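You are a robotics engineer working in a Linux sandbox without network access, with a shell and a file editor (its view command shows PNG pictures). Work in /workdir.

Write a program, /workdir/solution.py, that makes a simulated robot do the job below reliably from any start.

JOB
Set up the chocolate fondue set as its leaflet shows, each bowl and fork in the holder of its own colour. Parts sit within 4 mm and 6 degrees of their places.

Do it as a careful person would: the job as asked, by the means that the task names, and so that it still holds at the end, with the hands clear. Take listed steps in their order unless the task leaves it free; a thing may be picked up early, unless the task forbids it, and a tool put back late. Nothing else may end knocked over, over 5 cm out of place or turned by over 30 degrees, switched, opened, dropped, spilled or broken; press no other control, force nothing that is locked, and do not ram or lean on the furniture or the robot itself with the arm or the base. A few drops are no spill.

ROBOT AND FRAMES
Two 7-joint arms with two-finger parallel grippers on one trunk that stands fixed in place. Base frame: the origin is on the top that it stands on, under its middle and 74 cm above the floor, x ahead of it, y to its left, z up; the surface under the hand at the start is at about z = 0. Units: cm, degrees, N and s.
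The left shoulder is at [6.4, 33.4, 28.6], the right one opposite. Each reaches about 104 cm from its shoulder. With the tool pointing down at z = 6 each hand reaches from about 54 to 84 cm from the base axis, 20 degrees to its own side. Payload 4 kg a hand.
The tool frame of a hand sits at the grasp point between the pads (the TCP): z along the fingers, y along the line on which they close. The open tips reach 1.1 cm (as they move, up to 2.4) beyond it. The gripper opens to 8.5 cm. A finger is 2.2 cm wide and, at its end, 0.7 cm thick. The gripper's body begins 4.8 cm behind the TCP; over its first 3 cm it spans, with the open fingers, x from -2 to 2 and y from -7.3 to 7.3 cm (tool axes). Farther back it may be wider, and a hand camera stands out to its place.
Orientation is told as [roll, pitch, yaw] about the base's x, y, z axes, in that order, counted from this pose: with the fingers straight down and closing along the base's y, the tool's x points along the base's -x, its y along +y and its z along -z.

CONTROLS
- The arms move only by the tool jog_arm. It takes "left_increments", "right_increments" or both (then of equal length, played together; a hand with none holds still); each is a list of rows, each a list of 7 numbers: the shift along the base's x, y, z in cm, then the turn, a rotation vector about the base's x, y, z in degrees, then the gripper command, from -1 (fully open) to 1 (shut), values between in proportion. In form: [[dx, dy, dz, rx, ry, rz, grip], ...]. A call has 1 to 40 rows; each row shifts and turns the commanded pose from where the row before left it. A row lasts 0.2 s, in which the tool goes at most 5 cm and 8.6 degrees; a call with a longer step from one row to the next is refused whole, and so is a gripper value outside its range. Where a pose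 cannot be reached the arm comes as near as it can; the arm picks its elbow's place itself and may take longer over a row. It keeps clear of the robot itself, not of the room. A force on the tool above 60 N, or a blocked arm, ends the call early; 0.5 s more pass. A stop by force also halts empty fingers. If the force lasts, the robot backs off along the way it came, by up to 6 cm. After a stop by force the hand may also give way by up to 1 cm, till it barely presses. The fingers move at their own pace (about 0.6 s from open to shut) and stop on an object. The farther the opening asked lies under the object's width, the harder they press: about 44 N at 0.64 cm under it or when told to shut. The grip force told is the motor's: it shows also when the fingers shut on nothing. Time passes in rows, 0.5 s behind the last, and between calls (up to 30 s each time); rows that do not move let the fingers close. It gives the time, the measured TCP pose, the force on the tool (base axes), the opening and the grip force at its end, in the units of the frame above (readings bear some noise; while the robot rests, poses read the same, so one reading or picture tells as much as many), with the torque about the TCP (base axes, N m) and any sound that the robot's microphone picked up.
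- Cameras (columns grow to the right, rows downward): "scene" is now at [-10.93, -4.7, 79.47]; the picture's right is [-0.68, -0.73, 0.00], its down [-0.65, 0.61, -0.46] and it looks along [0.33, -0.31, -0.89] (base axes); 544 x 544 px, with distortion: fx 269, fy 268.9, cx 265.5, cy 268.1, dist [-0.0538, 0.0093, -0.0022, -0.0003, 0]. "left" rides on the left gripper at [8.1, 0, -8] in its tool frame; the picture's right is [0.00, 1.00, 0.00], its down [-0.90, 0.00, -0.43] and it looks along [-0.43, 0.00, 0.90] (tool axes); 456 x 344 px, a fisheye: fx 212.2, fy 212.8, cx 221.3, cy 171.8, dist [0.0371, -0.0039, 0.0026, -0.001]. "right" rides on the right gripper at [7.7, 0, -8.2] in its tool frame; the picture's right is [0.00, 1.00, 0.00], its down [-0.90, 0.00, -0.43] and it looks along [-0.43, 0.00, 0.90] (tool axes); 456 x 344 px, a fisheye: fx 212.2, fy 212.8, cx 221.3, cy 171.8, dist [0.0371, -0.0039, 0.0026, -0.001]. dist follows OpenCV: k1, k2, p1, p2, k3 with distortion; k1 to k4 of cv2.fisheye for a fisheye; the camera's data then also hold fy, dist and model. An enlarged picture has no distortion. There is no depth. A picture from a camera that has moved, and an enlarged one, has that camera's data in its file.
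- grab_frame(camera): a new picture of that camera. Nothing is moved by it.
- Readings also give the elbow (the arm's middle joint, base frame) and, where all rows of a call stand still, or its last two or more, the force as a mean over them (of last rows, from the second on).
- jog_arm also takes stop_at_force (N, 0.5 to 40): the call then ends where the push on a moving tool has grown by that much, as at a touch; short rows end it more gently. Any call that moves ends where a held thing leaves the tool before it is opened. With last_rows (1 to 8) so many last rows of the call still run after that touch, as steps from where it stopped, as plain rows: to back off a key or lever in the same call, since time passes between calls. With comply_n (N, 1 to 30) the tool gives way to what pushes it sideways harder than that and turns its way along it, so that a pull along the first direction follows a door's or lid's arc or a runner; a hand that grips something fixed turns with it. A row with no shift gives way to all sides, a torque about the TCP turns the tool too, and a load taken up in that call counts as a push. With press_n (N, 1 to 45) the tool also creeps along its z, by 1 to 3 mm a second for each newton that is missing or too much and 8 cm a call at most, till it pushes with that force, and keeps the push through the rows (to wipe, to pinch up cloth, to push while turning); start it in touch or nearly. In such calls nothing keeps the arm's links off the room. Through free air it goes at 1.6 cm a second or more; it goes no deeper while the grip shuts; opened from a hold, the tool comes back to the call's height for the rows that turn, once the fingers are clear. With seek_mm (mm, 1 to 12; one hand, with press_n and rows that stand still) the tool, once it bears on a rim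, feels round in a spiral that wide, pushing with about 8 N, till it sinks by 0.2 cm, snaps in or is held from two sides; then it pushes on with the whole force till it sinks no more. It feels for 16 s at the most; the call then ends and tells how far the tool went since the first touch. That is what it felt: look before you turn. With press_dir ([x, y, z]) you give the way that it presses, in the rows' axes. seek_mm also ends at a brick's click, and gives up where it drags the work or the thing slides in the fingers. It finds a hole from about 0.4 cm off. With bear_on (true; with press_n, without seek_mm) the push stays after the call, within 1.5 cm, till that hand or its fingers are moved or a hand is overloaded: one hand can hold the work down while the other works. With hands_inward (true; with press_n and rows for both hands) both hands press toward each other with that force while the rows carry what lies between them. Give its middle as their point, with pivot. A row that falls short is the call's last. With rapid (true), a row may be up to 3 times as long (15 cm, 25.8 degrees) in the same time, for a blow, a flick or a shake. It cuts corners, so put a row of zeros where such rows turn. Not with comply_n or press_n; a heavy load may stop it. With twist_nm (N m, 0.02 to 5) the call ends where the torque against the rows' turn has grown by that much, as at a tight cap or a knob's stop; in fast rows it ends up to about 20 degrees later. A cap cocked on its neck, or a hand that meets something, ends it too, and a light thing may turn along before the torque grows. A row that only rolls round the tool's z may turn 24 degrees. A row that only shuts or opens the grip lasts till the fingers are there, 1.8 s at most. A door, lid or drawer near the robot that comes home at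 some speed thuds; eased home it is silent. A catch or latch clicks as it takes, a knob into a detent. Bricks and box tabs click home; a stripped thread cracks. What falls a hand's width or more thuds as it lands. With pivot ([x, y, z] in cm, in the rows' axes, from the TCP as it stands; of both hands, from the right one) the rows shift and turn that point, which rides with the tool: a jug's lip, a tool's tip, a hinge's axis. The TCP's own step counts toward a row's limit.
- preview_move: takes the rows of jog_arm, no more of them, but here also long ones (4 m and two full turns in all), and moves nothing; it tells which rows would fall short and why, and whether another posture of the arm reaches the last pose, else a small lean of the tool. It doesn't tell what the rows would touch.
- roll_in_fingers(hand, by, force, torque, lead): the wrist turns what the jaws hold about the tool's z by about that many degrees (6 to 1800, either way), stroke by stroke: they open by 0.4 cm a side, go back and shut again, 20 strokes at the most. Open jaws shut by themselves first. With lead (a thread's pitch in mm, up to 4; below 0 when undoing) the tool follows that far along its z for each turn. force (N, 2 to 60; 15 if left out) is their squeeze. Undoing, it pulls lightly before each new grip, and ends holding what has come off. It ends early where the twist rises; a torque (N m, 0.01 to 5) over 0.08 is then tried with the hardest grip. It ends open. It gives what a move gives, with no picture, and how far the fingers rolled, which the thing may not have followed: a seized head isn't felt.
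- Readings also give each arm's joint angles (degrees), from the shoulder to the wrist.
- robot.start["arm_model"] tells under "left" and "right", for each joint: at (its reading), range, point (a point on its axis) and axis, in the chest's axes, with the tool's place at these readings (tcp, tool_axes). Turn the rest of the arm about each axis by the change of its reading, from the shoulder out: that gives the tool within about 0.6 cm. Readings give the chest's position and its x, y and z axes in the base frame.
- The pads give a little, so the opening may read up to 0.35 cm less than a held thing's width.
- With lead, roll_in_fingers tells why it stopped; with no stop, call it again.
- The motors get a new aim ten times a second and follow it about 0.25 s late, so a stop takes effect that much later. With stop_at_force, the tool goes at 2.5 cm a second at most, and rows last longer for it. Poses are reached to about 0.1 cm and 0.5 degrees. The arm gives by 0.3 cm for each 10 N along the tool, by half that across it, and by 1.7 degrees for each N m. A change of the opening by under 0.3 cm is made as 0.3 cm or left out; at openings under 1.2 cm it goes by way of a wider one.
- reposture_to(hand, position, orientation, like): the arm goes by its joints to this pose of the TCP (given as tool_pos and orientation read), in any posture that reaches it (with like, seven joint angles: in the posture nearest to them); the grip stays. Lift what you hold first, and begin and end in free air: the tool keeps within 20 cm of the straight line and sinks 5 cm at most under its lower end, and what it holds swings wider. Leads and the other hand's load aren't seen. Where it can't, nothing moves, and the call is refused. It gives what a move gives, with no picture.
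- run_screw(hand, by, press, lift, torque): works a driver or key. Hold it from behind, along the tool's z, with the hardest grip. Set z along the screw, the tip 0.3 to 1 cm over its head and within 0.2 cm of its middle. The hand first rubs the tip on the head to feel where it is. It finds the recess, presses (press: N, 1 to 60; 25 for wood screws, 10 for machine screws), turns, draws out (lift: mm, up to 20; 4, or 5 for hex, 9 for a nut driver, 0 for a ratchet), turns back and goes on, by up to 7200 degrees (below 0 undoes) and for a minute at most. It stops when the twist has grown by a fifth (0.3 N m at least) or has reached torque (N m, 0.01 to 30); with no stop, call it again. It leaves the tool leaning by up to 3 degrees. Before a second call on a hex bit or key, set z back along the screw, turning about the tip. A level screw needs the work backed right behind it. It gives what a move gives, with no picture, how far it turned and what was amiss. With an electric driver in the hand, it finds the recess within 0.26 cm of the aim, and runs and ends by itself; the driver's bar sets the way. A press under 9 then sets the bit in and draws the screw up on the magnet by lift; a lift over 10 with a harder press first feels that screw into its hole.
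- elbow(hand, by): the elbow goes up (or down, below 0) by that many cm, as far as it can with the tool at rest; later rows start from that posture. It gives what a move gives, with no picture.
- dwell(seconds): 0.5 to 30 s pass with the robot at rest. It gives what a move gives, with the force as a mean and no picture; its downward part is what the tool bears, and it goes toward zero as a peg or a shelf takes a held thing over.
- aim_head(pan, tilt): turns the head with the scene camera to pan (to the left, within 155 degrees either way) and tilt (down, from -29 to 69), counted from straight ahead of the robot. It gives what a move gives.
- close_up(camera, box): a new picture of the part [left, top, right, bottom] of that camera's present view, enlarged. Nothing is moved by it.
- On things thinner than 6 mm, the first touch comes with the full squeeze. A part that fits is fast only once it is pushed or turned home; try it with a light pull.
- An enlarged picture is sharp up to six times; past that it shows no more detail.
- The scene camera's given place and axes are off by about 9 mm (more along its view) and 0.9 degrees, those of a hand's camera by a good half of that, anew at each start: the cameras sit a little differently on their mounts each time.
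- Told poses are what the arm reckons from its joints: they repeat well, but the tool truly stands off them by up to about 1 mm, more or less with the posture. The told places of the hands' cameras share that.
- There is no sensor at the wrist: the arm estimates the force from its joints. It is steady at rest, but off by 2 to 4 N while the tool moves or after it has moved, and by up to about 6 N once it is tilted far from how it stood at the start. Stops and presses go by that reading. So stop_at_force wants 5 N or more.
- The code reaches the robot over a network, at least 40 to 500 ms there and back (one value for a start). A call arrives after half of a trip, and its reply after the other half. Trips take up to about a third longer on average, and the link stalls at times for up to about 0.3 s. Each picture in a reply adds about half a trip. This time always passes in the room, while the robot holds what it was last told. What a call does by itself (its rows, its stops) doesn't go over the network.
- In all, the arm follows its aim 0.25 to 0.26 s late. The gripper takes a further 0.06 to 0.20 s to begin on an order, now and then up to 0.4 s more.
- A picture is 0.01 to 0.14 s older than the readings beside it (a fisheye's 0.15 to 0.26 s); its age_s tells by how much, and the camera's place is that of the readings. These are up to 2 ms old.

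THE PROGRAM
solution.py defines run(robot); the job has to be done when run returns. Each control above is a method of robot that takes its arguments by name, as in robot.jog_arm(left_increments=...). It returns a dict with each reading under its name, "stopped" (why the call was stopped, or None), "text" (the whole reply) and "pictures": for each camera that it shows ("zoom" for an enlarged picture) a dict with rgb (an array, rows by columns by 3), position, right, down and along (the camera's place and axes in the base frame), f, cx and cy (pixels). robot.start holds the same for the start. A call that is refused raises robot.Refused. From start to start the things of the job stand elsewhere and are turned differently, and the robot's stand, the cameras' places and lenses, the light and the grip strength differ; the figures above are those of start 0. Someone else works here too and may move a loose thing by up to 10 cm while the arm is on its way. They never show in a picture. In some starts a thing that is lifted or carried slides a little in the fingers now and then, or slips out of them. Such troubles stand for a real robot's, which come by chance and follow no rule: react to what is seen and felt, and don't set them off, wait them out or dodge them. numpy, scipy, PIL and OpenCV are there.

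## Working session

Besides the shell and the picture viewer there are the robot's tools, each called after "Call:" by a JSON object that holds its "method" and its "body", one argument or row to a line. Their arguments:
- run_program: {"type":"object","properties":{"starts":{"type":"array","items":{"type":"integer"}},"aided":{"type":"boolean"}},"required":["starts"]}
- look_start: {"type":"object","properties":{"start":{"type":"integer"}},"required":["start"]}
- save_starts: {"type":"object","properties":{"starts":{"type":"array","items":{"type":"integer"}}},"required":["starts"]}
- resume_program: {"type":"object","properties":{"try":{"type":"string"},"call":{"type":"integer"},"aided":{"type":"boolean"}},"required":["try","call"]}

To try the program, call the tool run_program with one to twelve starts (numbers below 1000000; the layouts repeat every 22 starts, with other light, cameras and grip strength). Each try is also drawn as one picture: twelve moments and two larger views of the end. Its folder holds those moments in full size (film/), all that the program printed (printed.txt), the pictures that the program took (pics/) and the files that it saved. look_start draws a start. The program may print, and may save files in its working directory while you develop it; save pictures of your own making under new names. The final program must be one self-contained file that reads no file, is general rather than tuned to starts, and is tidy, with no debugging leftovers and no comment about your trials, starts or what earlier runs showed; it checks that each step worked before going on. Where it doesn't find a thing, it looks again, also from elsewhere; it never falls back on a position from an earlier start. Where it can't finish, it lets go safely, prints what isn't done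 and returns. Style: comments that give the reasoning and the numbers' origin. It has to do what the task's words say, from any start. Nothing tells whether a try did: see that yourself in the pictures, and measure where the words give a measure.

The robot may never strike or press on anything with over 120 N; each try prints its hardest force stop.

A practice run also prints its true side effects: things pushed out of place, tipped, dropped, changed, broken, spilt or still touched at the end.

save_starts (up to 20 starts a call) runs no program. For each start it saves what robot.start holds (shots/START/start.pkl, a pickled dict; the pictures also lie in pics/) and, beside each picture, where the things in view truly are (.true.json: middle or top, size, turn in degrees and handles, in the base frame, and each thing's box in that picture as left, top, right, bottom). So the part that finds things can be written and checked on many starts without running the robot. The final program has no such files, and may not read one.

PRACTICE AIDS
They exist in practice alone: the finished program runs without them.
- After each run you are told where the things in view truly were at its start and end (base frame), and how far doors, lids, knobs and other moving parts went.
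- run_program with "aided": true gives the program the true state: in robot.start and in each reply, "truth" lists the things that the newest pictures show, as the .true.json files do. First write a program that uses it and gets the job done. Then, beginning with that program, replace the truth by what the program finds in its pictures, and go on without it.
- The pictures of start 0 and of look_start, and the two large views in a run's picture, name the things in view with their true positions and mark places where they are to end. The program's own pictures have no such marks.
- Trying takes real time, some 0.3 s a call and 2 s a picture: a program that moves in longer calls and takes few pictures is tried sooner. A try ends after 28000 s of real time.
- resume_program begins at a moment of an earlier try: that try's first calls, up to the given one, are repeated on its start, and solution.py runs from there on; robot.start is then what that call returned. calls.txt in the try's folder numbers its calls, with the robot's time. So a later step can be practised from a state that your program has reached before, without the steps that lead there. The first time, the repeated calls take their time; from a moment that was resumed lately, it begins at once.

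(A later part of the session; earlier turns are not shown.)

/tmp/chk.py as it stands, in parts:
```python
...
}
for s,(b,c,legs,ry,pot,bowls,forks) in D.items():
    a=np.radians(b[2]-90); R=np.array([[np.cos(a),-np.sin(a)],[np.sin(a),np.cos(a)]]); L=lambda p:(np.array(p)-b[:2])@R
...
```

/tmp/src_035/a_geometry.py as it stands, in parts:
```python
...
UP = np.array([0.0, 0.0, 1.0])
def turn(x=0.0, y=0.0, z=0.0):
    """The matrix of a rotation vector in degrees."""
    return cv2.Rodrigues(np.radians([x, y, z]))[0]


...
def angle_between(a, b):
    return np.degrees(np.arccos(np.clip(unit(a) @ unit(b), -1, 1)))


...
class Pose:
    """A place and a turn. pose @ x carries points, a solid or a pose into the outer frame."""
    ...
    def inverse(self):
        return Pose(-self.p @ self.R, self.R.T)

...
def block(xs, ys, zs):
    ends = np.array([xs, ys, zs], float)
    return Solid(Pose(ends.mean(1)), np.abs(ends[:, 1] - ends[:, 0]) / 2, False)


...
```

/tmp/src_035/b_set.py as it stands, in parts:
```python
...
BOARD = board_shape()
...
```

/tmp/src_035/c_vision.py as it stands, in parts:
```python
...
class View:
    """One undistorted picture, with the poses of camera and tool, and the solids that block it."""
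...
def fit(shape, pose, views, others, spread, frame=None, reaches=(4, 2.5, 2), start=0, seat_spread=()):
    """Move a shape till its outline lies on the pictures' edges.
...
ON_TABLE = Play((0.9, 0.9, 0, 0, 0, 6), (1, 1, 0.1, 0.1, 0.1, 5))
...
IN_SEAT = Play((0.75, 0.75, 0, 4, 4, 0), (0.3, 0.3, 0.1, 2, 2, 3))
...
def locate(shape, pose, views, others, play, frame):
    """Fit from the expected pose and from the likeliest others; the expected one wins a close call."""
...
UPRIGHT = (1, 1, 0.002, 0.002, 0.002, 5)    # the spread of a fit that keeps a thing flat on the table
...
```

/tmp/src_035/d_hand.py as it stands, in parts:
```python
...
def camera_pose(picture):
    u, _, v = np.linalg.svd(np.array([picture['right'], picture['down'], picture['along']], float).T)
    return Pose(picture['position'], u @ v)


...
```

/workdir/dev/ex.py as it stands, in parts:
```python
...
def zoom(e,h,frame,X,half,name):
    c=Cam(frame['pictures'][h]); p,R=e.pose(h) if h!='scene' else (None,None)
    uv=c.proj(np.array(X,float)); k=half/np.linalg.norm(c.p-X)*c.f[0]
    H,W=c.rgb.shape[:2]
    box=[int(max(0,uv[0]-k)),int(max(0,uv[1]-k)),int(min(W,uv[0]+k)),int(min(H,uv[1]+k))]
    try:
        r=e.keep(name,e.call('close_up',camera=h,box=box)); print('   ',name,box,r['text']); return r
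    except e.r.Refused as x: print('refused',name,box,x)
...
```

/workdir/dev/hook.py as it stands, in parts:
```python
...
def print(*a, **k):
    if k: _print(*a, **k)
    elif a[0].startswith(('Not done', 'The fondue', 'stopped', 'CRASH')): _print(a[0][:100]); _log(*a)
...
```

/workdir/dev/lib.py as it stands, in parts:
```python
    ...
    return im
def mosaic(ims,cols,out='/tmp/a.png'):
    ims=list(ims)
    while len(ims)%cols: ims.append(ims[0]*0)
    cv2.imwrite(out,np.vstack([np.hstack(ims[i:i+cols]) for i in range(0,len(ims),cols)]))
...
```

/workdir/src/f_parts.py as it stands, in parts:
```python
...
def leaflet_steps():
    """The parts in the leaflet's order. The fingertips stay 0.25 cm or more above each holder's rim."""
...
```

Call:
{"method": "run_program", "body": {
  "starts": [75,76,77,79,80,81,82,83,84,86,87]
}}

```text
start 75: the program ran to its end; ended at 680 s after 413 calls; force stops 0; side effects: none; picture: runs/038_start75/film.png
truly, at the start (base frame, cm): fondue board middle [27.0, -41.7, 3.8], turned 90.0 degrees; burner cup middle [5.1, -43.7, 1.1], turned 64.0 degrees; tea light middle [43.1, -33.2, 0.8], turned -81.0 degrees; stand leg middle [21.0, -21.9, 4.6], turned 93.0 degrees; stand leg middle [20.8, -16.9, 4.6], turned 93.0 degrees; stand leg middle [20.6, -11.9, 4.6], turned 93.0 degrees; pot ring middle [22.7, -71.2, 0.9], turned 90.0 degrees; fondue pot middle [8.3, -63.4, 3.3], turned 7.0 degrees; fondue pot lid middle [38.1, -79.0, 1.8], turned 147.0 degrees; green dip bowl middle [42.0, -22.2, 1.6], turned -165.0 degrees; green fondue fork middle [16.1, -19.4, 8.5], turned 93.0 degrees; yellow dip bowl middle [32.3, -18.1, 1.6], turned 66.0 degrees; yellow fondue fork middle [15.9, -14.8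, 8.5], turned 93.0 degrees; red dip bowl middle [25.1, -2.5, 1.6], turned -92.0 degrees; red fondue fork middle [15.7, -10.2, 8.5], turned 93.0 degrees; blue dip bowl middle [35.7, -2.8, 1.6], turned -106.0 degrees
truly, at the end (base frame, cm): fondue board middle [27.0, -41.7, 3.8], turned 90.0 degrees; burner cup middle [27.0, -41.6, 2.7], turned -168.0 degrees; tea light middle [27.0, -41.7, 3.8], turned -115.0 degrees; stand leg middle [29.5, -37.2, 5.4], turned 81.0 degrees; stand leg middle [21.8, -41.7, 5.4], turned 51.0 degrees; stand leg middle [29.6, -46.2, 5.4], turned 41.0 degrees; pot ring middle [27.0, -41.7, 8.8], turned 91.0 degrees; fondue pot middle [29.5, -41.5, 12.4], turned 89.0 degrees; fondue pot lid middle [27.1, -41.6, 16.9], turned -177.0 degrees; green dip bowl middle [34.5, -32.1, 3.2], turned -178.0 degrees; green fondue fork middle [29.1, -30.7, 9.4], turned 51.0 degrees; yellow dip bowl middle [19.5, -32.2, 3.2], turned 41.0 degrees; yellow fondue fork middle [25.2, -30.7, 9.4], turned 41.0 degrees; red dip bowl middle [34.5, -51.2, 3.2], turned -121.0 degrees; red fondue fork middle [28.9, -53.2, 9.4], turned 0.0 degrees; blue dip bowl middle [19.6, -51.3, 3.2], turned -156.0 degrees
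burner cup: it is not where it was
The fondue set is set up.

start 76: the program ran to its end; ended at 830 s after 411 calls; force stops 0; side effects: none; picture: runs/038_start76/film.png
truly, at the start (base frame, cm): fondue board middle [25.3, -40.7, 3.8], turned 92.0 degrees; burner cup middle [38.5, -61.5, 1.1], turned 43.0 degrees; tea light middle [41.3, -51.2, 0.8], turned -10.0 degrees; stand leg middle [12.3, -19.7, 4.6], turned 90.0 degrees; stand leg middle [12.3, -14.7, 4.6], turned 90.0 degrees; stand leg middle [12.4, -9.7, 4.6], turned 90.0 degrees; pot ring middle [22.3, -68.5, 0.9], turned 81.0 degrees; fondue pot middle [7.2, -68.1, 3.3], turned 5.0 degrees; fondue pot lid middle [37.0, -72.5, 1.8], turned 173.0 degrees; green dip bowl middle [29.0, -2.0, 1.6], turned 169.0 degrees; green fondue fork middle [7.6, -17.0, 8.5], turned 90.0 degrees; yellow dip bowl middle [39.4, -13.0, 1.6], turned -102.0 degrees; yellow fondue fork middle [7.6, -12.4, 8.5], turned 90.0 degrees; red dip bowl middle [8.0, -47.4, 1.6], turned 97.0 degrees; red fondue fork middle [7.6, -7.8, 8.5], turned 90.0 degrees; blue dip bowl middle [26.3, -19.3, 1.6], turned -101.0 degrees
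truly, at the end (base frame, cm): fondue board middle [25.3, -40.7, 3.8], turned 92.0 degrees; burner cup middle [25.3, -40.7, 2.7], turned 81.0 degrees; tea light middle [25.3, -40.7, 3.8], turned -7.0 degrees; stand leg middle [27.8, -36.1, 5.4], turned 71.0 degrees; stand leg middle [20.1, -40.8, 5.4], turned 42.0 degrees; stand leg middle [28.0, -45.1, 5.4], turned 42.0 degrees; pot ring middle [25.3, -40.6, 8.8], turned 91.0 degrees; fondue pot middle [27.8, -40.5, 12.4], turned 91.0 degrees; fondue pot lid middle [25.3, -40.6, 16.9], turned -154.0 degrees; green dip bowl middle [32.6, -30.9, 3.2], turned -121.0 degrees; green fondue fork middle [27.0, -29.7, 9.4], turned 22.0 degrees; yellow dip bowl middle [17.6, -31.3, 3.2], turned -105.0 degrees; yellow fondue fork middle [23.2, -29.8, 9.4], turned 22.0 degrees; red dip bowl middle [33.1, -50.0, 3.2], turned 123.0 degrees; red fondue fork middle [27.4, -52.1, 9.4], turned -8.0 degrees; blue dip bowl middle [18.0, -50.4, 3.2], turned -170.0 degrees
The fondue set is set up.

start 77: the program ran to its end; ended at 701 s after 430 calls; force stops 0; side effects: none; picture: runs/038_start77/film.png
truly, at the start (base frame, cm): fondue board middle [28.3, -40.3, 3.8], turned 10.0 degrees; burner cup middle [20.6, -58.2, 1.1], turned -27.0 degrees; tea light middle [33.0, -58.7, 0.8], turned -88.0 degrees; stand leg middle [17.8, -20.4, 4.6], turned 87.0 degrees; stand leg middle [18.1, -15.4, 4.6], turned 87.0 degrees; stand leg middle [18.3, -10.4, 4.6], turned 87.0 degrees; pot ring middle [22.6, -71.0, 0.9], turned 90.0 degrees; fondue pot middle [4.4, -72.4, 3.3], turned -61.0 degrees; fondue pot lid middle [37.7, -73.2, 1.8], turned 85.0 degrees; green dip bowl middle [32.6, -13.0, 1.6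], turned 178.0 degrees; green fondue fork middle [13.2, -17.4, 8.5], turned 87.0 degrees; yellow dip bowl middle [33.4, -22.7, 1.6], turned -87.0 degrees; yellow fondue fork middle [13.5, -12.8, 8.5], turned 87.0 degrees; red dip bowl middle [6.6, -44.5, 1.6], turned 81.0 degrees; red fondue fork middle [13.7, -8.2, 8.5], turned 87.0 degrees; blue dip bowl middle [26.1, -3.0, 1.6], turned -83.0 degrees
truly, at the end (base frame, cm): fondue board middle [28.3, -40.3, 3.8], turned 10.0 degrees; burner cup middle [28.4, -40.3, 2.7], turned 16.0 degrees; tea light middle [28.4, -40.4, 3.8], turned -58.0 degrees; stand leg middle [33.2, -42.2, 5.4], turned 59.0 degrees; stand leg middle [27.5, -35.2, 5.4], turned 69.0 degrees; stand leg middle [24.3, -43.6, 5.4], turned 40.0 degrees; pot ring middle [28.3, -40.3, 8.8], turned 130.0 degrees; fondue pot middle [28.7, -42.7, 12.4], turned 10.0 degrees; fondue pot lid middle [28.4, -40.3, 16.9], turned 117.0 degrees; green dip bowl middle [38.9, -46.2, 3.2], turned 93.0 degrees; green fondue fork middle [39.4, -40.5, 9.4], turned -53.0 degrees; yellow dip bowl middle [36.5, -31.4, 3.2], turned 13.0 degrees; yellow fondue fork middle [39.1, -36.9, 9.4], turned 9.0 degrees; red dip bowl middle [20.2, -49.4, 3.2], turned 98.0 degrees; red fondue fork middle [17.4, -44.3, 9.4], turned -41.0 degrees; blue dip bowl middle [17.7, -34.5, 3.2], turned 10.0 degrees
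yellow bowl: it is not where it was
lid: it is not where it was
The fondue set is set up.

start 79: the program ran to its end; ended at 727 s after 422 calls; force stops 0; side effects: none; picture: runs/038_start79/film.png
truly, at the start (base frame, cm): fondue board middle [25.5, -40.8, 3.8], turned 93.0 degrees; burner cup middle [7.5, -52.3, 1.1], turned 149.0 degrees; tea light middle [41.7, -56.4, 0.8], turned -130.0 degrees; stand leg middle [19.6, -21.0, 4.6], turned 90.0 degrees; stand leg middle [19.6, -16.0, 4.6], turned 90.0 degrees; stand leg middle [19.6, -11.0, 4.6], turned 90.0 degrees; pot ring middle [22.7, -71.2, 0.9], turned 90.0 degrees; fondue pot middle [8.6, -66.0, 3.3], turned -17.0 degrees; fondue pot lid middle [37.3, -69.0, 1.8], turned -91.0 degrees; green dip bowl middle [42.2, -39.6, 1.6], turned 78.0 degrees; green fondue fork middle [14.9, -18.3, 8.5], turned 90.0 degrees; yellow dip bowl middle [41.8, -30.8, 1.6], turned 6.0 degrees; yellow fondue fork middle [14.9, -13.7, 8.5], turned 90.0 degrees; red dip bowl middle [35.8, -7.9, 1.6], turned 54.0 degrees; red fondue fork middle [14.9, -9.1, 8.5], turned 90.0 degrees; blue dip bowl middle [6.9, -17.5, 1.6], turned -163.0 degrees
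truly, at the end (base frame, cm): fondue board middle [25.6, -40.8, 3.8], turned 93.0 degrees; burner cup middle [25.6, -40.8, 2.7], turned -156.0 degrees; tea light middle [25.6, -40.8, 3.8], turned -126.0 degrees; stand leg middle [27.9, -36.1, 5.4], turned 68.0 degrees; stand leg middle [20.3, -41.1, 5.4], turned 64.0 degrees; stand leg middle [28.4, -45.1, 5.4], turned 44.0 degrees; pot ring middle [25.6, -40.8, 8.8], turned 94.0 degrees; fondue pot middle [28.0, -40.6, 12.4], turned 93.0 degrees; fondue pot lid middle [25.6, -40.8, 16.9], turned -67.0 degrees; green dip bowl middle [32.5, -30.9, 3.2], turned 107.0 degrees; green fondue fork middle [27.0, -29.7, 9.4], turned 44.0 degrees; yellow dip bowl middle [17.4, -31.7, 3.2], turned 23.0 degrees; yellow fondue fork middle [23.3, -29.9, 9.4], turned 43.0 degrees; red dip bowl middle [33.6, -49.9, 3.2], turned -16.0 degrees; red fondue fork middle [28.0, -52.1, 9.4], turned -14.0 degrees; blue dip bowl middle [18.6, -50.8, 3.2], turned -4.0 degrees
burner cup: it is not where it was
The fondue set is set up.

start 80: the program ran to its end; ended at 751 s after 427 calls; force stops 0; side effects: none; picture: runs/038_start80/film.png
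truly, at the start (base frame, cm): fondue board middle [23.5, -46.3, 3.8], turned 90.0 degrees; burner cup middle [5.8, -45.5, 1.1], turned -90.0 degrees; tea light middle [41.2, -52.2, 0.8], turned -155.0 degrees; stand leg middle [21.4, -24.9, 4.6], turned 71.0 degrees; stand leg middle [23.1, -20.2, 4.6], turned 71.0 degrees; stand leg middle [24.7, -15.5, 4.6], turned 71.0 degrees; pot ring middle [28.6, -69.4, 0.9], turned 90.0 degrees; fondue pot middle [8.2, -71.0, 3.3], turned 5.0 degrees; fondue pot lid middle [34.7, -85.0, 1.8], turned -10.0 degrees; green dip bowl middle [37.0, -27.9, 1.6], turned 172.0 degrees; green fondue fork middle [17.8, -20.8, 8.5], turned 71.0 degrees; yellow dip bowl middle [43.7, -44.8, 1.6], turned 79.0 degrees; yellow fondue fork middle [19.4, -16.5, 8.5], turned 71.0 degrees; red dip bowl middle [-2.5, -19.3, 1.6], turned -82.0 degrees; red fondue fork middle [20.9, -12.1, 8.5], turned 71.0 degrees; blue dip bowl middle [37.0, -15.7, 1.6], turned 38.0 degrees
truly, at the end (base frame, cm): fondue board middle [23.5, -46.3, 3.8], turned 90.0 degrees; burner cup middle [23.6, -46.4, 2.7], turned -36.0 degrees; tea light middle [23.6, -46.4, 3.8], turned -141.0 degrees; stand leg middle [26.1, -41.8, 5.4], turned 60.0 degrees; stand leg middle [18.3, -46.3, 5.4], turned 29.0 degrees; stand leg middle [26.2, -50.8, 5.4], turned 30.0 degrees; pot ring middle [23.6, -46.3, 8.8], turned 91.0 degrees; fondue pot middle [26.0, -46.3, 12.4], turned 90.0 degrees; fondue pot lid middle [23.5, -46.3, 16.9], turned 17.0 degrees; green dip bowl middle [31.0, -36.8, 3.2], turned 175.0 degrees; green fondue fork middle [25.5, -35.4, 9.4], turned 20.0 degrees; yellow dip bowl middle [16.0, -36.8, 3.2], turned 115.0 degrees; yellow fondue fork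 middle [21.6, -35.4, 9.4], turned 9.0 degrees; red dip bowl middle [31.0, -55.8, 3.2], turned 122.0 degrees; red fondue fork middle [25.4, -57.8, 9.4], turned -11.0 degrees; blue dip bowl middle [16.0, -55.9, 3.2], turned -135.0 degrees
pot ring: it is not where it was
The fondue set is set up.

start 81: the program ran to its end; ended at 698 s after 422 calls; force stops 0; side effects: none; picture: runs/038_start81/film.png
truly, at the start (base frame, cm): fondue board middle [29.8, -42.1, 3.8], turned 171.0 degrees; burner cup middle [27.7, -59.6, 1.1], turned 96.0 degrees; tea light middle [40.7, -61.2, 0.8], turned -136.0 degrees; stand leg middle [14.0, -21.0, 4.6], turned 96.0 degrees; stand leg middle [13.5, -16.0, 4.6], turned 96.0 degrees; stand leg middle [13.0, -11.1, 4.6], turned 96.0 degrees; pot ring middle [22.7, -71.2, 0.9], turned 90.0 degrees; fondue pot middle [7.9, -66.6, 3.3], turned 0.0 degrees; fondue pot lid middle [38.2, -72.9, 1.8], turned -67.0 degrees; green dip bowl middle [39.6, -8.0, 1.6], turned -17.0 degrees; green fondue fork middle [9.0, -18.8, 8.5], turned 96.0 degrees; yellow dip bowl middle [29.6, -7.6, 1.6], turned 115.0 degrees; yellow fondue fork middle [8.5, -14.3, 8.5], turned 96.0 degrees; red dip bowl middle [41.3, -23.8, 1.6], turned 106.0 degrees; red fondue fork middle [8.1, -9.7, 8.5], turned 96.0 degrees; blue dip bowl middle [21.5, -3.2, 1.6], turned 89.0 degrees
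truly, at the end (base frame, cm): fondue board middle [29.8, -42.1, 3.8], turned 171.0 degrees; tea light middle [29.8, -42.0, 3.8], turned -104.0 degrees; stand leg middle [25.7, -38.8, 5.4], turned 61.0 degrees; pot ring middle [29.8, -42.0, 8.8], turned 171.0 degrees; fondue pot middle [30.2, -39.6, 12.4], turned 171.0 degrees; fondue pot lid middle [29.7, -41.9, 16.9], turned -63.0 degrees; green dip bowl middle [21.6, -33.1, 3.2], turned 5.0 degrees; green fondue fork middle [19.1, -38.8, 9.4], turned 10.0 degrees; yellow dip bowl middle [19.2, -48.0, 3.2], turned 7.0 degrees; yellow fondue fork middle [18.2, -42.5, 9.4], turned -28.0 degrees; red dip bowl middle [40.4, -36.1, 3.2], turned 140.0 degrees; red fondue fork middle [40.9, -42.2, 9.4], turned -39.0 degrees; blue dip bowl middle [38.0, -50.9, 3.2], turned 55.0 degrees; blue fondue fork middle [40.5, -46.0, 9.4], turned -8.0 degrees; chocolate door middle [35.0, 20.3, 3.5], turned 90.0 degrees; peppermint stick middle [35.0, 11.8, 4.6], turned 90.0 degrees
lid: it is not where it was
The fondue set is set up.

start 82: the program ran to its end; ended at 733 s after 394 calls; force stops 0; side effects: none; picture: runs/038_start82/film.png
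truly, at the start (base frame, cm): fondue board middle [25.3, -40.1, 3.8], turned 89.0 degrees; burner cup middle [3.9, -42.1, 1.1], turned -79.0 degrees; tea light middle [41.6, -47.8, 0.8], turned 160.0 degrees; stand leg middle [18.6, -19.4, 4.6], turned 81.0 degrees; stand leg middle [19.4, -14.5, 4.6], turned 81.0 degrees; stand leg middle [20.2, -9.6, 4.6], turned 81.0 degrees; pot ring middle [23.5, -71.1, 0.9], turned 98.0 degrees; fondue pot middle [10.4, -64.0, 3.3], turned 2.0 degrees; fondue pot lid middle [37.7, -70.8, 1.8], turned 91.0 degrees; green dip bowl middle [41.6, -29.3, 1.6], turned -170.0 degrees; green fondue fork middle [14.4, -16.0, 8.5], turned 81.0 degrees; yellow dip bowl middle [44.8, -20.3, 1.6], turned 56.0 degrees; yellow fondue fork middle [15.1, -11.5, 8.5], turned 81.0 degrees; red dip bowl middle [28.5, -16.8, 1.6], turned 163.0 degrees; red fondue fork middle [15.9, -6.9, 8.5], turned 81.0 degrees; blue dip bowl middle [36.3, -5.1, 1.6], turned 69.0 degrees
truly, at the end (base frame, cm): fondue board middle [25.3, -40.1, 3.8], turned 89.0 degrees; tea light middle [25.4, -40.0, 3.8], turned 156.0 degrees; stand leg middle [28.0, -35.6, 5.4], turned 70.0 degrees; stand leg middle [20.1, -40.1, 5.4], turned 60.0 degrees; stand leg middle [27.9, -44.6, 5.4], turned 40.0 degrees; pot ring middle [25.4, -40.1, 8.8], turned 90.0 degrees; fondue pot middle [27.9, -40.0, 12.4], turned 90.0 degrees; fondue pot lid middle [25.4, -40.0, 16.9], turned 121.0 degrees; green dip bowl middle [33.0, -30.7, 3.2], turned -164.0 degrees; green fondue fork middle [27.5, -29.2, 9.3], turned 29.0 degrees; yellow dip bowl middle [17.9, -30.5, 3.2], turned 63.0 degrees; yellow fondue fork middle [23.7, -29.2, 9.4], turned 21.0 degrees; red dip bowl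 middle [32.7, -49.8, 3.2], turned 100.0 degrees; red fondue fork middle [26.9, -51.6, 9.3], turned -20.0 degrees; blue dip bowl middle [17.7, -49.6, 3.2], turned -18.0 degrees; blue fondue fork middle [23.1, -51.5, 9.4], turned -30.0 degrees
The fondue set is set up.

start 83: the program ran to its end; ended at 796 s after 410 calls; force stops 0; side effects: none; picture: runs/038_start83/film.png
truly, at the start (base frame, cm): fondue board middle [25.0, -51.5, 3.8], turned 90.0 degrees; burner cup middle [7.2, -44.3, 1.1], turned 118.0 degrees; tea light middle [41.4, -63.5, 0.8], turned -113.0 degrees; stand leg middle [19.9, -29.4, 4.6], turned 86.0 degrees; stand leg middle [20.2, -24.4, 4.6], turned 86.0 degrees; stand leg middle [20.6, -19.4, 4.6], turned 86.0 degrees; pot ring middle [23.1, -79.8, 0.9], turned 93.0 degrees; fondue pot middle [9.4, -74.0, 3.3], turned -1.0 degrees; fondue pot lid middle [38.2, -85.7, 1.8], turned 3.0 degrees; green dip bowl middle [39.1, -28.9, 1.6], turned 176.0 degrees; green fondue fork middle [15.4, -26.4, 8.5], turned 86.0 degrees; yellow dip bowl middle [31.4, -32.9, 1.6], turned -102.0 degrees; yellow fondue fork middle [15.7, -21.8, 8.5], turned 86.0 degrees; red dip bowl middle [34.3, -12.6, 1.6], turned 10.0 degrees; red fondue fork middle [15.9, -17.2, 8.5], turned 86.0 degrees; blue dip bowl middle [2.5, -21.6, 1.6], turned 104.0 degrees
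truly, at the end (base frame, cm): fondue board middle [25.0, -51.5, 3.8], turned 90.0 degrees; burner cup middle [25.0, -51.5, 2.7], turned 147.0 degrees; tea light middle [25.0, -51.5, 3.8], turned -118.0 degrees; stand leg middle [27.6, -47.0, 5.4], turned 59.0 degrees; stand leg middle [19.8, -51.5, 5.4], turned 29.0 degrees; stand leg middle [27.7, -56.0, 5.4], turned 20.0 degrees; pot ring middle [25.0, -51.5, 8.8], turned 90.0 degrees; fondue pot middle [27.6, -51.6, 12.4], turned 90.0 degrees; fondue pot lid middle [25.1, -51.6, 16.9], turned 15.0 degrees; green dip bowl middle [32.6, -42.0, 3.2], turned -179.0 degrees; green fondue fork middle [27.2, -40.5, 9.4], turned 49.0 degrees; yellow dip bowl middle [17.6, -42.0, 3.2], turned -121.0 degrees; yellow fondue fork middle [23.2, -40.6, 9.4], turned 20.0 degrees; red dip bowl middle [32.6, -61.0, 3.2], turned 38.0 degrees; red fondue fork middle [27.0, -63.1, 9.3], turned 19.0 degrees; blue dip bowl middle [17.5, -61.1, 3.2], turned 165.0 degrees
The fondue set is set up.

start 84: the program ran to its end; ended at 780 s after 394 calls; force stops 0; side effects: none; picture: runs/038_start84/film.png
truly, at the start (base frame, cm): fondue board middle [25.0, -31.5, 3.8], turned 90.0 degrees; burner cup middle [25.1, -49.6, 1.1], turned 142.0 degrees; tea light middle [40.6, -46.7, 0.8], turned 24.0 degrees; stand leg middle [19.7, -10.3, 4.6], turned 85.0 degrees; stand leg middle [20.1, -5.4, 4.6], turned 85.0 degrees; stand leg middle [20.6, -0.4, 4.6], turned 85.0 degrees; pot ring middle [22.0, -62.3, 0.9], turned 95.0 degrees; fondue pot middle [7.9, -57.6, 3.3], turned 2.0 degrees; fondue pot lid middle [38.1, -60.1, 1.8], turned -138.0 degrees; green dip bowl middle [41.0, -25.3, 1.6], turned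 -146.0 degrees; green fondue fork middle [15.2, -7.2, 8.5], turned 85.0 degrees; yellow dip bowl middle [29.4, -2.3, 1.6], turned -2.0 degrees; yellow fondue fork middle [15.6, -2.6, 8.5], turned 85.0 degrees; red dip bowl middle [44.2, -10.8, 1.6], turned -143.0 degrees; red fondue fork middle [16.0, 1.9, 8.5], turned 85.0 degrees; blue dip bowl middle [7.3, -21.0, 1.6], turned 56.0 degrees
truly, at the end (base frame, cm): fondue board middle [25.0, -31.5, 3.8], turned 90.0 degrees; burner cup middle [25.0, -31.5, 2.7], turned -171.0 degrees; tea light middle [25.0, -31.5, 3.8], turned 46.0 degrees; stand leg middle [27.6, -27.0, 5.4], turned 99.0 degrees; stand leg middle [19.8, -31.5, 5.4], turned 100.0 degrees; stand leg middle [27.6, -36.0, 5.4], turned 60.0 degrees; pot ring middle [25.1, -31.5, 8.8], turned -151.0 degrees; fondue pot middle [27.4, -31.5, 12.4], turned 90.0 degrees; fondue pot lid middle [25.0, -31.5, 16.9], turned -95.0 degrees; green dip bowl middle [32.5, -22.0, 3.2], turned -146.0 degrees; green fondue fork middle [27.1, -20.5, 9.4], turned 40.0 degrees; yellow dip bowl middle [17.5, -21.9, 3.2], turned 5.0 degrees; yellow fondue fork middle [23.3, -20.5, 9.4], turned 51.0 degrees; red dip bowl middle [32.5, -40.9, 3.2], turned 172.0 degrees; red fondue fork middle [26.8, -43.0, 9.4], turned -7.0 degrees; blue dip bowl middle [17.5, -41.0, 3.2], turned -73.0 degrees
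The fondue set is set up.

start 86: the program ran to its end; ended at 810 s after 421 calls; force stops 0; side effects: none; picture: runs/038_start86/film.png
truly, at the start (base frame, cm): fondue board middle [25.0, -41.5, 3.8], turned 90.0 degrees; burner cup middle [4.4, -46.8, 1.1], turned 36.0 degrees; tea light middle [43.5, -55.7, 0.8], turned -42.0 degrees; stand leg middle [14.5, -18.7, 4.6], turned 68.0 degrees; stand leg middle [16.4, -14.1, 4.6], turned 68.0 degrees; stand leg middle [18.3, -9.5, 4.6], turned 68.0 degrees; pot ring middle [22.7, -71.2, 0.9], turned 90.0 degrees; fondue pot middle [8.1, -66.2, 3.3], turned -2.0 degrees; fondue pot lid middle [37.9, -72.0, 1.8], turned -27.0 degrees; green dip bowl middle [29.9, -4.4, 1.6], turned -172.0 degrees; green fondue fork middle [11.1, -14.4, 8.5], turned 68.0 degrees; yellow dip bowl middle [39.5, -5.5, 1.6], turned -40.0 degrees; yellow fondue fork middle [12.9, -10.2, 8.5], turned 68.0 degrees; red dip bowl middle [45.1, -43.6, 1.6], turned 131.0 degrees; red fondue fork middle [14.6, -5.9, 8.5], turned 68.0 degrees; blue dip bowl middle [35.8, -17.2, 1.6], turned -76.0 degrees
truly, at the end (base frame, cm): fondue board middle [25.0, -41.5, 3.8], turned 90.0 degrees; burner cup middle [25.1, -41.5, 2.7], turned 135.0 degrees; tea light middle [25.1, -41.4, 3.8], turned -37.0 degrees; stand leg middle [27.6, -37.0, 5.4], turned 69.0 degrees; stand leg middle [19.8, -41.5, 5.4], turned 51.0 degrees; stand leg middle [27.6, -46.0, 5.4], turned 42.0 degrees; pot ring middle [25.1, -41.5, 8.8], turned 90.0 degrees; fondue pot middle [27.6, -41.5, 12.4], turned 89.0 degrees; fondue pot lid middle [25.1, -41.5, 16.9], turned 5.0 degrees; green dip bowl middle [32.6, -32.0, 3.2], turned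 -117.0 degrees; green fondue fork middle [26.9, -30.6, 9.4], turned 0.0 degrees; yellow dip bowl middle [17.5, -31.9, 3.2], turned 12.0 degrees; yellow fondue fork middle [23.1, -30.0, 9.4], turned 1.0 degrees; red dip bowl middle [32.5, -51.1, 3.2], turned 119.0 degrees; red fondue fork middle [26.6, -53.0, 9.3], turned -29.0 degrees; blue dip bowl middle [17.5, -51.1, 3.2], turned -134.0 degrees
burner cup: it is not where it was
The fondue set is set up.

start 87: the program ran to its end; ended at 634 s after 398 calls; force stops 0; side effects: none; picture: runs/038_start87/film.png
truly, at the start (base frame, cm): fondue board middle [25.3, -40.5, 3.8], turned 90.0 degrees; burner cup middle [17.2, -59.0, 1.1], turned -162.0 degrees; tea light middle [42.2, -39.3, 0.8], turned 72.0 degrees; stand leg middle [13.9, -21.3, 4.6], turned 89.0 degrees; stand leg middle [14.1, -16.3, 4.6], turned 89.0 degrees; stand leg middle [14.2, -11.3, 4.6], turned 89.0 degrees; pot ring middle [21.6, -72.3, 0.9], turned 90.0 degrees; fondue pot middle [6.6, -52.7, 3.3], turned 0.0 degrees; fondue pot lid middle [36.0, -67.5, 1.8], turned 82.0 degrees; green dip bowl middle [41.4, -16.9, 1.6], turned -101.0 degrees; green fondue fork middle [9.3, -18.5, 8.5], turned 89.0 degrees; yellow dip bowl middle [25.3, -19.7, 1.6], turned -11.0 degrees; yellow fondue fork middle [9.4, -13.9, 8.5], turned 89.0 degrees; red dip bowl middle [22.5, -4.7, 1.6], turned -43.0 degrees; red fondue fork middle [9.5, -9.3, 8.5], turned 89.0 degrees; blue dip bowl middle [35.7, -3.3, 1.6], turned 76.0 degrees
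truly, at the end (base frame, cm): fondue board middle [25.3, -40.5, 3.8], turned 90.0 degrees; tea light middle [25.3, -40.5, 3.8], turned 59.0 degrees; stand leg middle [20.1, -40.5, 5.4], turned 47.0 degrees; pot ring middle [25.3, -40.5, 8.8], turned 90.0 degrees; fondue pot middle [27.8, -40.4, 12.4], turned 90.0 degrees; fondue pot lid middle [25.4, -40.5, 16.9], turned 117.0 degrees; green dip bowl middle [32.8, -31.0, 3.2], turned -118.0 degrees; green fondue fork middle [27.2, -29.6, 9.4], turned 19.0 degrees; yellow dip bowl middle [17.8, -31.0, 3.2], turned -20.0 degrees; yellow fondue fork middle [23.4, -29.6, 9.4], turned 19.0 degrees; red dip bowl middle [32.8, -50.0, 3.2], turned -111.0 degrees; red fondue fork middle [27.2, -52.0, 9.4], turned -11.0 degrees; blue dip bowl middle [17.8, -50.1, 3.2], turned 17.0 degrees; blue fondue fork middle [23.2, -52.0, 9.4], turned -41.0 degrees; fork stand middle [11.5, -16.3, 2.9], turned 89.0 degrees; chocolate door middle [35.0, 20.3, 3.5], turned 90.0 degrees
The fondue set is set up.
```

```bash
python3 - <<'EOF'
src=open('/tmp/chk.py').read(); head,tail=src.split('D={')[0],src[src.index('for s,(b,c'):]
D='''D={
75:((27.0,-41.7,90),[(27.0,-41.6),(27.0,-41.7),(27.0,-41.7),(27.1,-41.6)],[(29.5,-37.2),(21.8,-41.7),(29.6,-46.2)],91,(29.5,-41.5,89),[(34.5,-32.1),(19.5,-32.2),(34.5,-51.2),(19.6,-51.3)],[(29.1,-30.7),(25.2,-30.7),(28.9,-53.2)]),
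76:((25.3,-40.7,92),[(25.3,-40.7),(25.3,-40.6)],[(27.8,-36.1),(20.1,-40.8),(28.0,-45.1)],91,(27.8,-40.5,91),[(32.6,-30.9),(17.6,-31.3),(33.1,-50.0),(18.0,-50.4)],[(27.0,-29.7),(23.2,-29.8),(27.4,-52.1)]),
77:((28.3,-40.3,10),[(28.4,-40.3),(28.4,-40.4),(28.3,-40.3)],[(33.2,-42.2),(27.5,-35.2),(24.3,-43.6)],130,(28.7,-42.7,10),[(38.9,-46.2),(36.5,-31.4),(20.2,-49.4),(17.7,-34.5)],[(39.4,-40.5),(39.1,-36.9),(17.4,-44.3)]),
79:((25.6,-40.8,93),[(25.6,-40.8)],[(27.9,-36.1),(20.3,-41.1),(28.4,-45.1)],94,(28.0,-40.6,93),[(32.5,-30.9),(17.4,-31.7),(33.6,-49.9),(18.6,-50.8)],[(27.0,-29.7),(23.3,-29.9),(28.0,-52.1)]),
80:((23.5,-46.3,90),[(23.6,-46.4),(23.6,-46.3),(23.5,-46.3)],[(26.1,-41.8),(18.3,-46.3),(26.2,-50.8)],91,(26.0,-46.3,90),[(31.0,-36.8),(16.0,-36.8),(31.0,-55.8),(16.0,-55.9)],[(25.5,-35.4),(21.6,-35.4),(25.4,-57.8)]),
81:((29.8,-42.1,171),[(29.8,-42.0),(29.7,-41.9)],[(25.7,-38.8)],171,(30.2,-39.6,171),[(21.6,-33.1),(19.2,-48.0),(40.4,-36.1),(38.0,-50.9)],[(19.1,-38.8),(18.2,-42.5),(40.9,-42.2),(40.5,-46.0)]),
82:((25.3,-40.1,89),[(25.4,-40.0),(25.4,-40.1)],[(28.0,-35.6),(20.1,-40.1),(27.9,-44.6)],90,(27.9,-40.0,90),[(33.0,-30.7),(17.9,-30.5),(32.7,-49.8),(17.7,-49.6)],[(27.5,-29.2),(23.7,-29.2),(26.9,-51.6),(23.1,-51.5)]),
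83:((25.0,-51.5,90),[(25.0,-51.5),(25.1,-51.6)],[(27.6,-47.0),(19.8,-51.5),(27.7,-56.0)],90,(27.6,-51.6,90),[(32.6,-42.0),(17.6,-42.0),(32.6,-61.0),(17.5,-61.1)],[(27.2,-40.5),(23.2,-40.6),(27.0,-63.1)]),
84:((25.0,-31.5,90),[(25.0,-31.5),(25.1,-31.5)],[(27.6,-27.0),(19.8,-31.5),(27.6,-36.0)],-151,(27.4,-31.5,90),[(32.5,-22.0),(17.5,-21.9),(32.5,-40.9),(17.5,-41.0)],[(27.1,-20.5),(23.3,-20.5),(26.8,-43.0)]),
86:((25.0,-41.5,90),[(25.1,-41.5),(25.1,-41.4)],[(27.6,-37.0),(19.8,-41.5),(27.6,-46.0)],90,(27.6,-41.5,89),[(32.6,-32.0),(17.5,-31.9),(32.5,-51.1),(17.5,-51.1)],[(26.9,-30.6),(23.1,-30.0),(26.6,-53.0)]),
87:((25.3,-40.5,90),[(25.3,-40.5),(25.4,-40.5)],[(20.1,-40.5)],90,(27.8,-40.4,90),[(32.8,-31.0),(17.8,-31.0),(32.8,-50.0),(17.8,-50.1)],[(27.2,-29.6),(23.4,-29.6),(27.2,-52.0),(23.2,-52.0)]),
}
'''
exec(head+D+tail)
import cv2,numpy as np
ims=[]
for s in D and (75,76,77,79,80,81,82,83,84,86,87):
    im=cv2.imread(f'/workdir/runs/038_start{s}/film.png')[600:1000,695:1225]
    im=cv2.resize(im,(480,362)); cv2.putText(im,str(s),(5,25),0,0.9,(255,255,255),2); ims.append(im)
ims+= [ims[0]*0]
cv2.imwrite('/tmp/a.png',np.vstack([np.hstack(ims[i:i+4]) for i in (0,4,8)]))
EOF
cmp /workdir/solution.py /workdir/runs/038_start87/solution.py && echo same
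```

```text
75 centred 0.14 legs 0.10 ring turn 1 pot 0.22 turn -1 bowls 0.14 forks [0.28 0.22 0.3 ]
76 centred 0.10 legs 0.08 ring turn -1 pot 0.15 turn -1 bowls 0.21 forks [0.32 0.3  0.33]
77 centred 0.14 legs 0.12 ring turn 0 pot 0.04 turn 0 bowls 0.20 forks [0.38 0.43 0.27]
79 centred 0.00 legs 0.11 ring turn 1 pot 0.07 turn 0 bowls 0.21 forks [0.2  0.26 0.23]
80 centred 0.14 legs 0.10 ring turn 1 pot 0.10 turn 0 bowls 0.10 forks [0.32 0.3  0.3 ]
81 centred 0.22 legs 0.06 ring turn 0 pot 0.13 turn 0 bowls 0.11 forks [0.34 0.37 0.34 0.28]
82 centred 0.14 legs 0.09 ring turn 1 pot 0.25 turn 1 bowls 0.15 forks [0.29 0.35 0.29 0.26]
83 centred 0.14 legs 0.10 ring turn 0 pot 0.22 turn 0 bowls 0.10 forks [0.36 0.32 0.41]
84 centred 0.10 legs 0.00 ring turn -1 pot 0.00 turn 0 bowls 0.10 forks [0.28 0.28 0.32]
86 centred 0.14 legs 0.00 ring turn 0 pot 0.20 turn -1 bowls 0.10 forks [0.3  0.3  0.42]
87 centred 0.10 legs 0.00 ring turn 0 pot 0.14 turn 0 bowls 0.10 forks [0.3  0.3  0.3  0.36]
same
```

View /tmp/a.png

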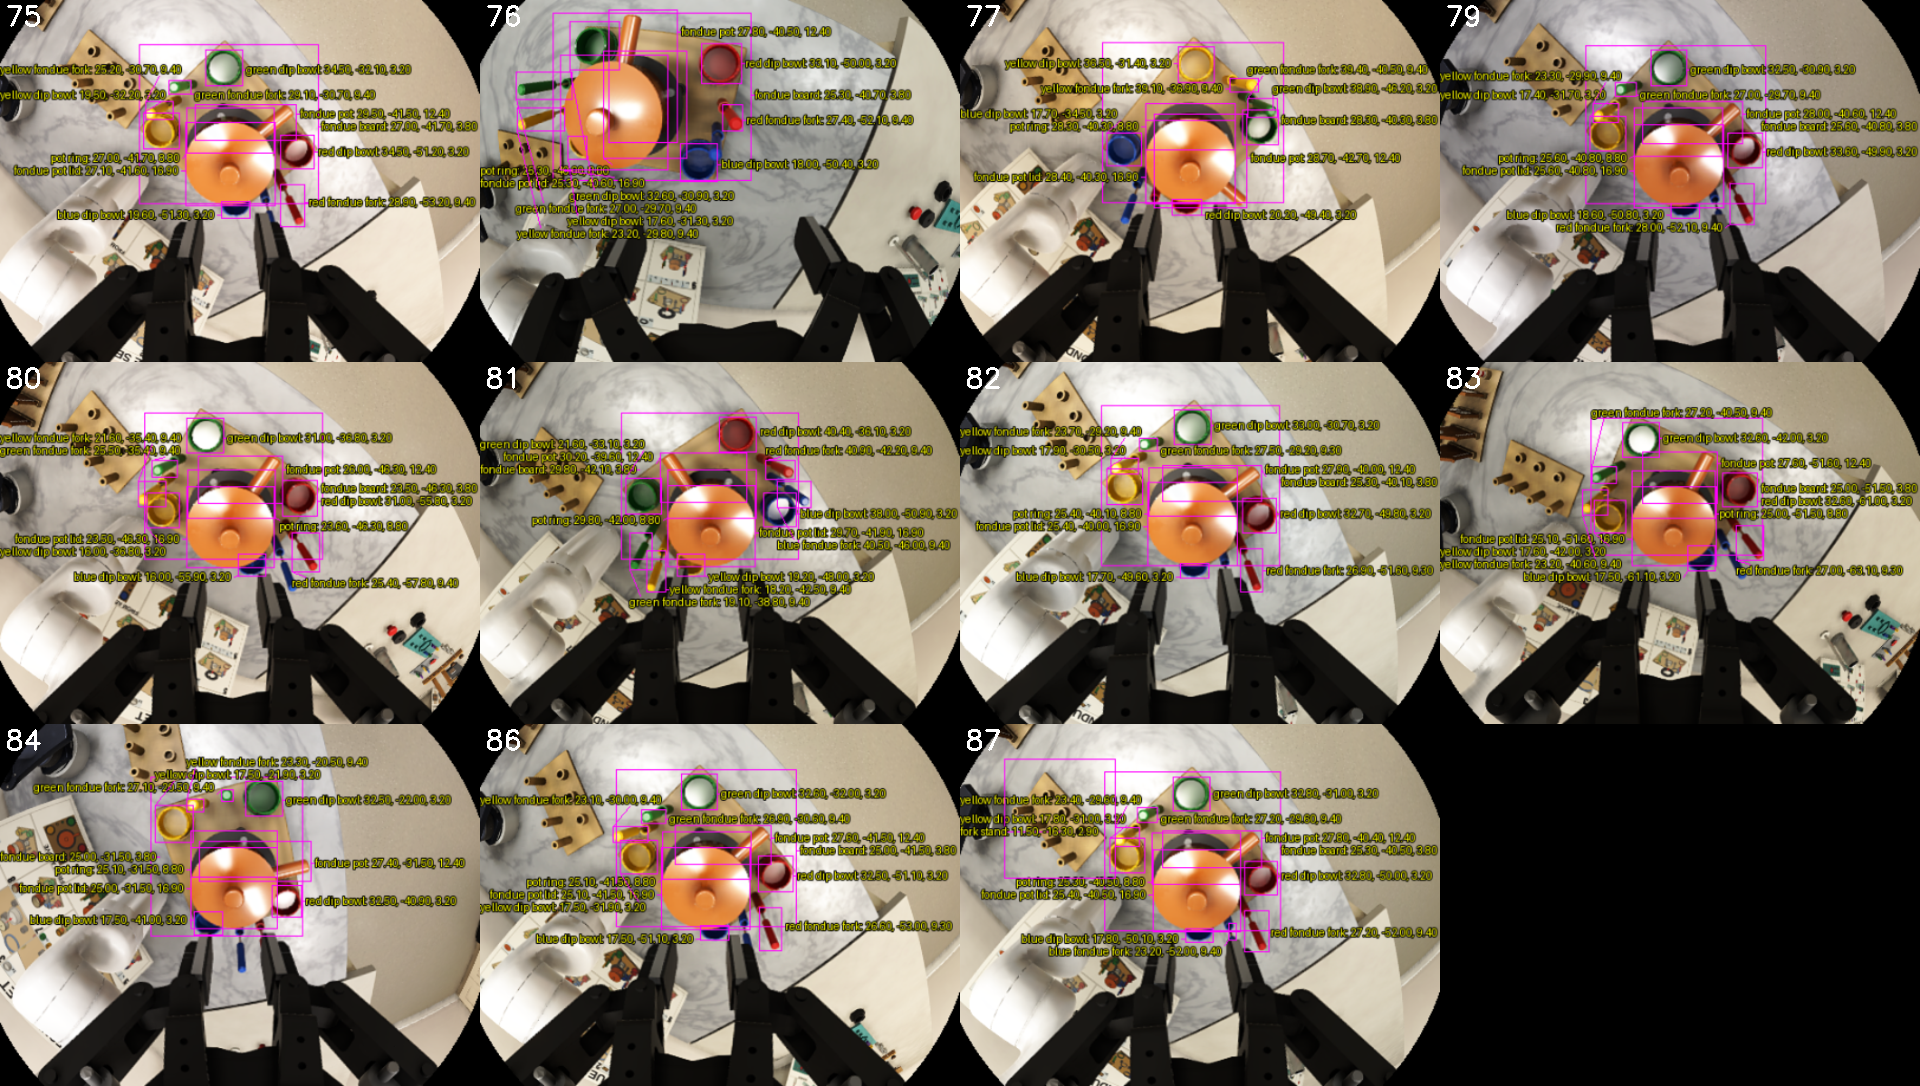

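```bash
cd /workdir; cat > /tmp/fin.py <<'EOF'
import sys;sys.path.insert(0,'/workdir/dev')
from lib import *
B={75:(27.0,-41.7,90),76:(25.3,-40.7,92),77:(28.3,-40.3,10),79:(25.6,-40.8,93),80:(23.5,-46.3,90),81:(29.8,-42.1,171),82:(25.3,-40.1,89),83:(25.0,-51.5,90),84:(25,-31.5,90),86:(25,-41.5,90),87:(25.3,-40.5,90)}
def load(f,seat=Pose()):
    d=json.load(open(f)); d['rgb']=cv2.imread(f[:-4]+'png')[...,::-1]
    return View(d,camera_pose(d)@seat,None,[block((500,501),(0,1),(0,1))],np.ones(3,'f')*.6)
for s,(x,y,a) in B.items():
    fs=sorted(glob.glob('/workdir/runs/038_start%d/pics/*zoom.json'%s))
    V=[load(f) for f in fs[:8]]; told=V[0].camera
    board,sh=fit(BOARD,Pose((x,y,0),turn(z=a-90)),V,[],UPRIGHT,reaches=(14,10,7,5,3,2),seat_spread=(0.7,)*6)
    seat=told.inverse()@V[0].camera
    parts=leaflet_steps()
    for p in parts: p.pose=board@p.seat
    V=[load(f,seat) for f in (fs[-3:] if s!=76 else fs[-11:])]
    board,sh2=fit(BOARD,board,V,[q for p in parts for q in p.solids],ON_TABLE.spread)
    for p in parts: p.pose=board@p.seat
    out=[]
    for p in parts[-4:]:
        others=[board@q for q in BOARD.solids]+[q for r in parts if r is not p for q in r.solids]
        pose,k=locate(p.shape,p.pose,V,others,IN_SEAT,Pose(p.middle))
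        t=angle_between(pose.axis,UP); mid=(p.pose.inverse()@pose@(7.75*UP))[:2]
        out.append('%s %.1f deg %.2f cm (%.2f)'%(p.name[:3],t,np.hypot(*mid),k))
    print(s,'board %.2f %.2f'%(sh,sh2),' | '.join(out),flush=True)
EOF
python3 /tmp/fin.py
```

```text
75 board 0.72 0.76 blu 1.1 deg 0.36 cm (0.64) | red 1.1 deg 0.37 cm (0.80) | yel 1.3 deg 0.32 cm (0.77) | gre 1.7 deg 0.33 cm (0.82)
76 board 0.62 0.60 blu 3.1 deg 0.38 cm (0.57) | red 1.5 deg 0.34 cm (0.68) | yel 1.5 deg 0.25 cm (0.57) | gre 1.3 deg 0.30 cm (0.57)
77 board 0.70 0.70 blu 2.0 deg 0.38 cm (0.62) | red 0.9 deg 0.41 cm (0.45) | yel 1.3 deg 0.38 cm (0.73) | gre 1.6 deg 0.20 cm (0.73)
79 board 0.79 0.84 blu 1.1 deg 0.35 cm (0.68) | red 1.3 deg 0.32 cm (0.81) | yel 1.6 deg 0.36 cm (0.79) | gre 1.3 deg 0.35 cm (0.86)
80 board 0.69 0.75 blu 2.0 deg 0.31 cm (0.78) | red 2.2 deg 0.33 cm (0.79) | yel 1.4 deg 0.33 cm (0.50) | gre 1.7 deg 0.35 cm (0.76)
81 board 0.77 0.83 blu 1.6 deg 0.37 cm (0.83) | red 1.0 deg 0.33 cm (0.84) | yel 2.0 deg 0.31 cm (0.63) | gre 1.3 deg 0.31 cm (0.78)
82 board 0.74 0.78 blu 1.5 deg 0.46 cm (0.62) | red 3.1 deg 0.39 cm (0.78) | yel 1.7 deg 0.29 cm (0.72) | gre 3.1 deg 0.39 cm (0.82)
83 board 0.73 0.82 blu 1.3 deg 0.30 cm (0.81) | red 2.6 deg 0.36 cm (0.82) | yel 1.1 deg 0.31 cm (0.50) | gre 1.4 deg 0.35 cm (0.80)
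84 board 0.76 0.77 blu 1.1 deg 0.38 cm (0.79) | red 1.8 deg 0.38 cm (0.62) | yel 1.6 deg 0.28 cm (0.75) | gre 1.2 deg 0.27 cm (0.74)
86 board 0.74 0.77 blu 1.2 deg 0.35 cm (0.69) | red 3.1 deg 0.41 cm (0.82) | yel 1.0 deg 0.40 cm (0.74) | gre 1.4 deg 0.35 cm (0.82)
87 board 0.80 0.85 blu 1.1 deg 0.38 cm (0.69) | red 1.0 deg 0.30 cm (0.82) | yel 1.8 deg 0.33 cm (0.82) | gre 1.5 deg 0.33 cm (0.85)
```

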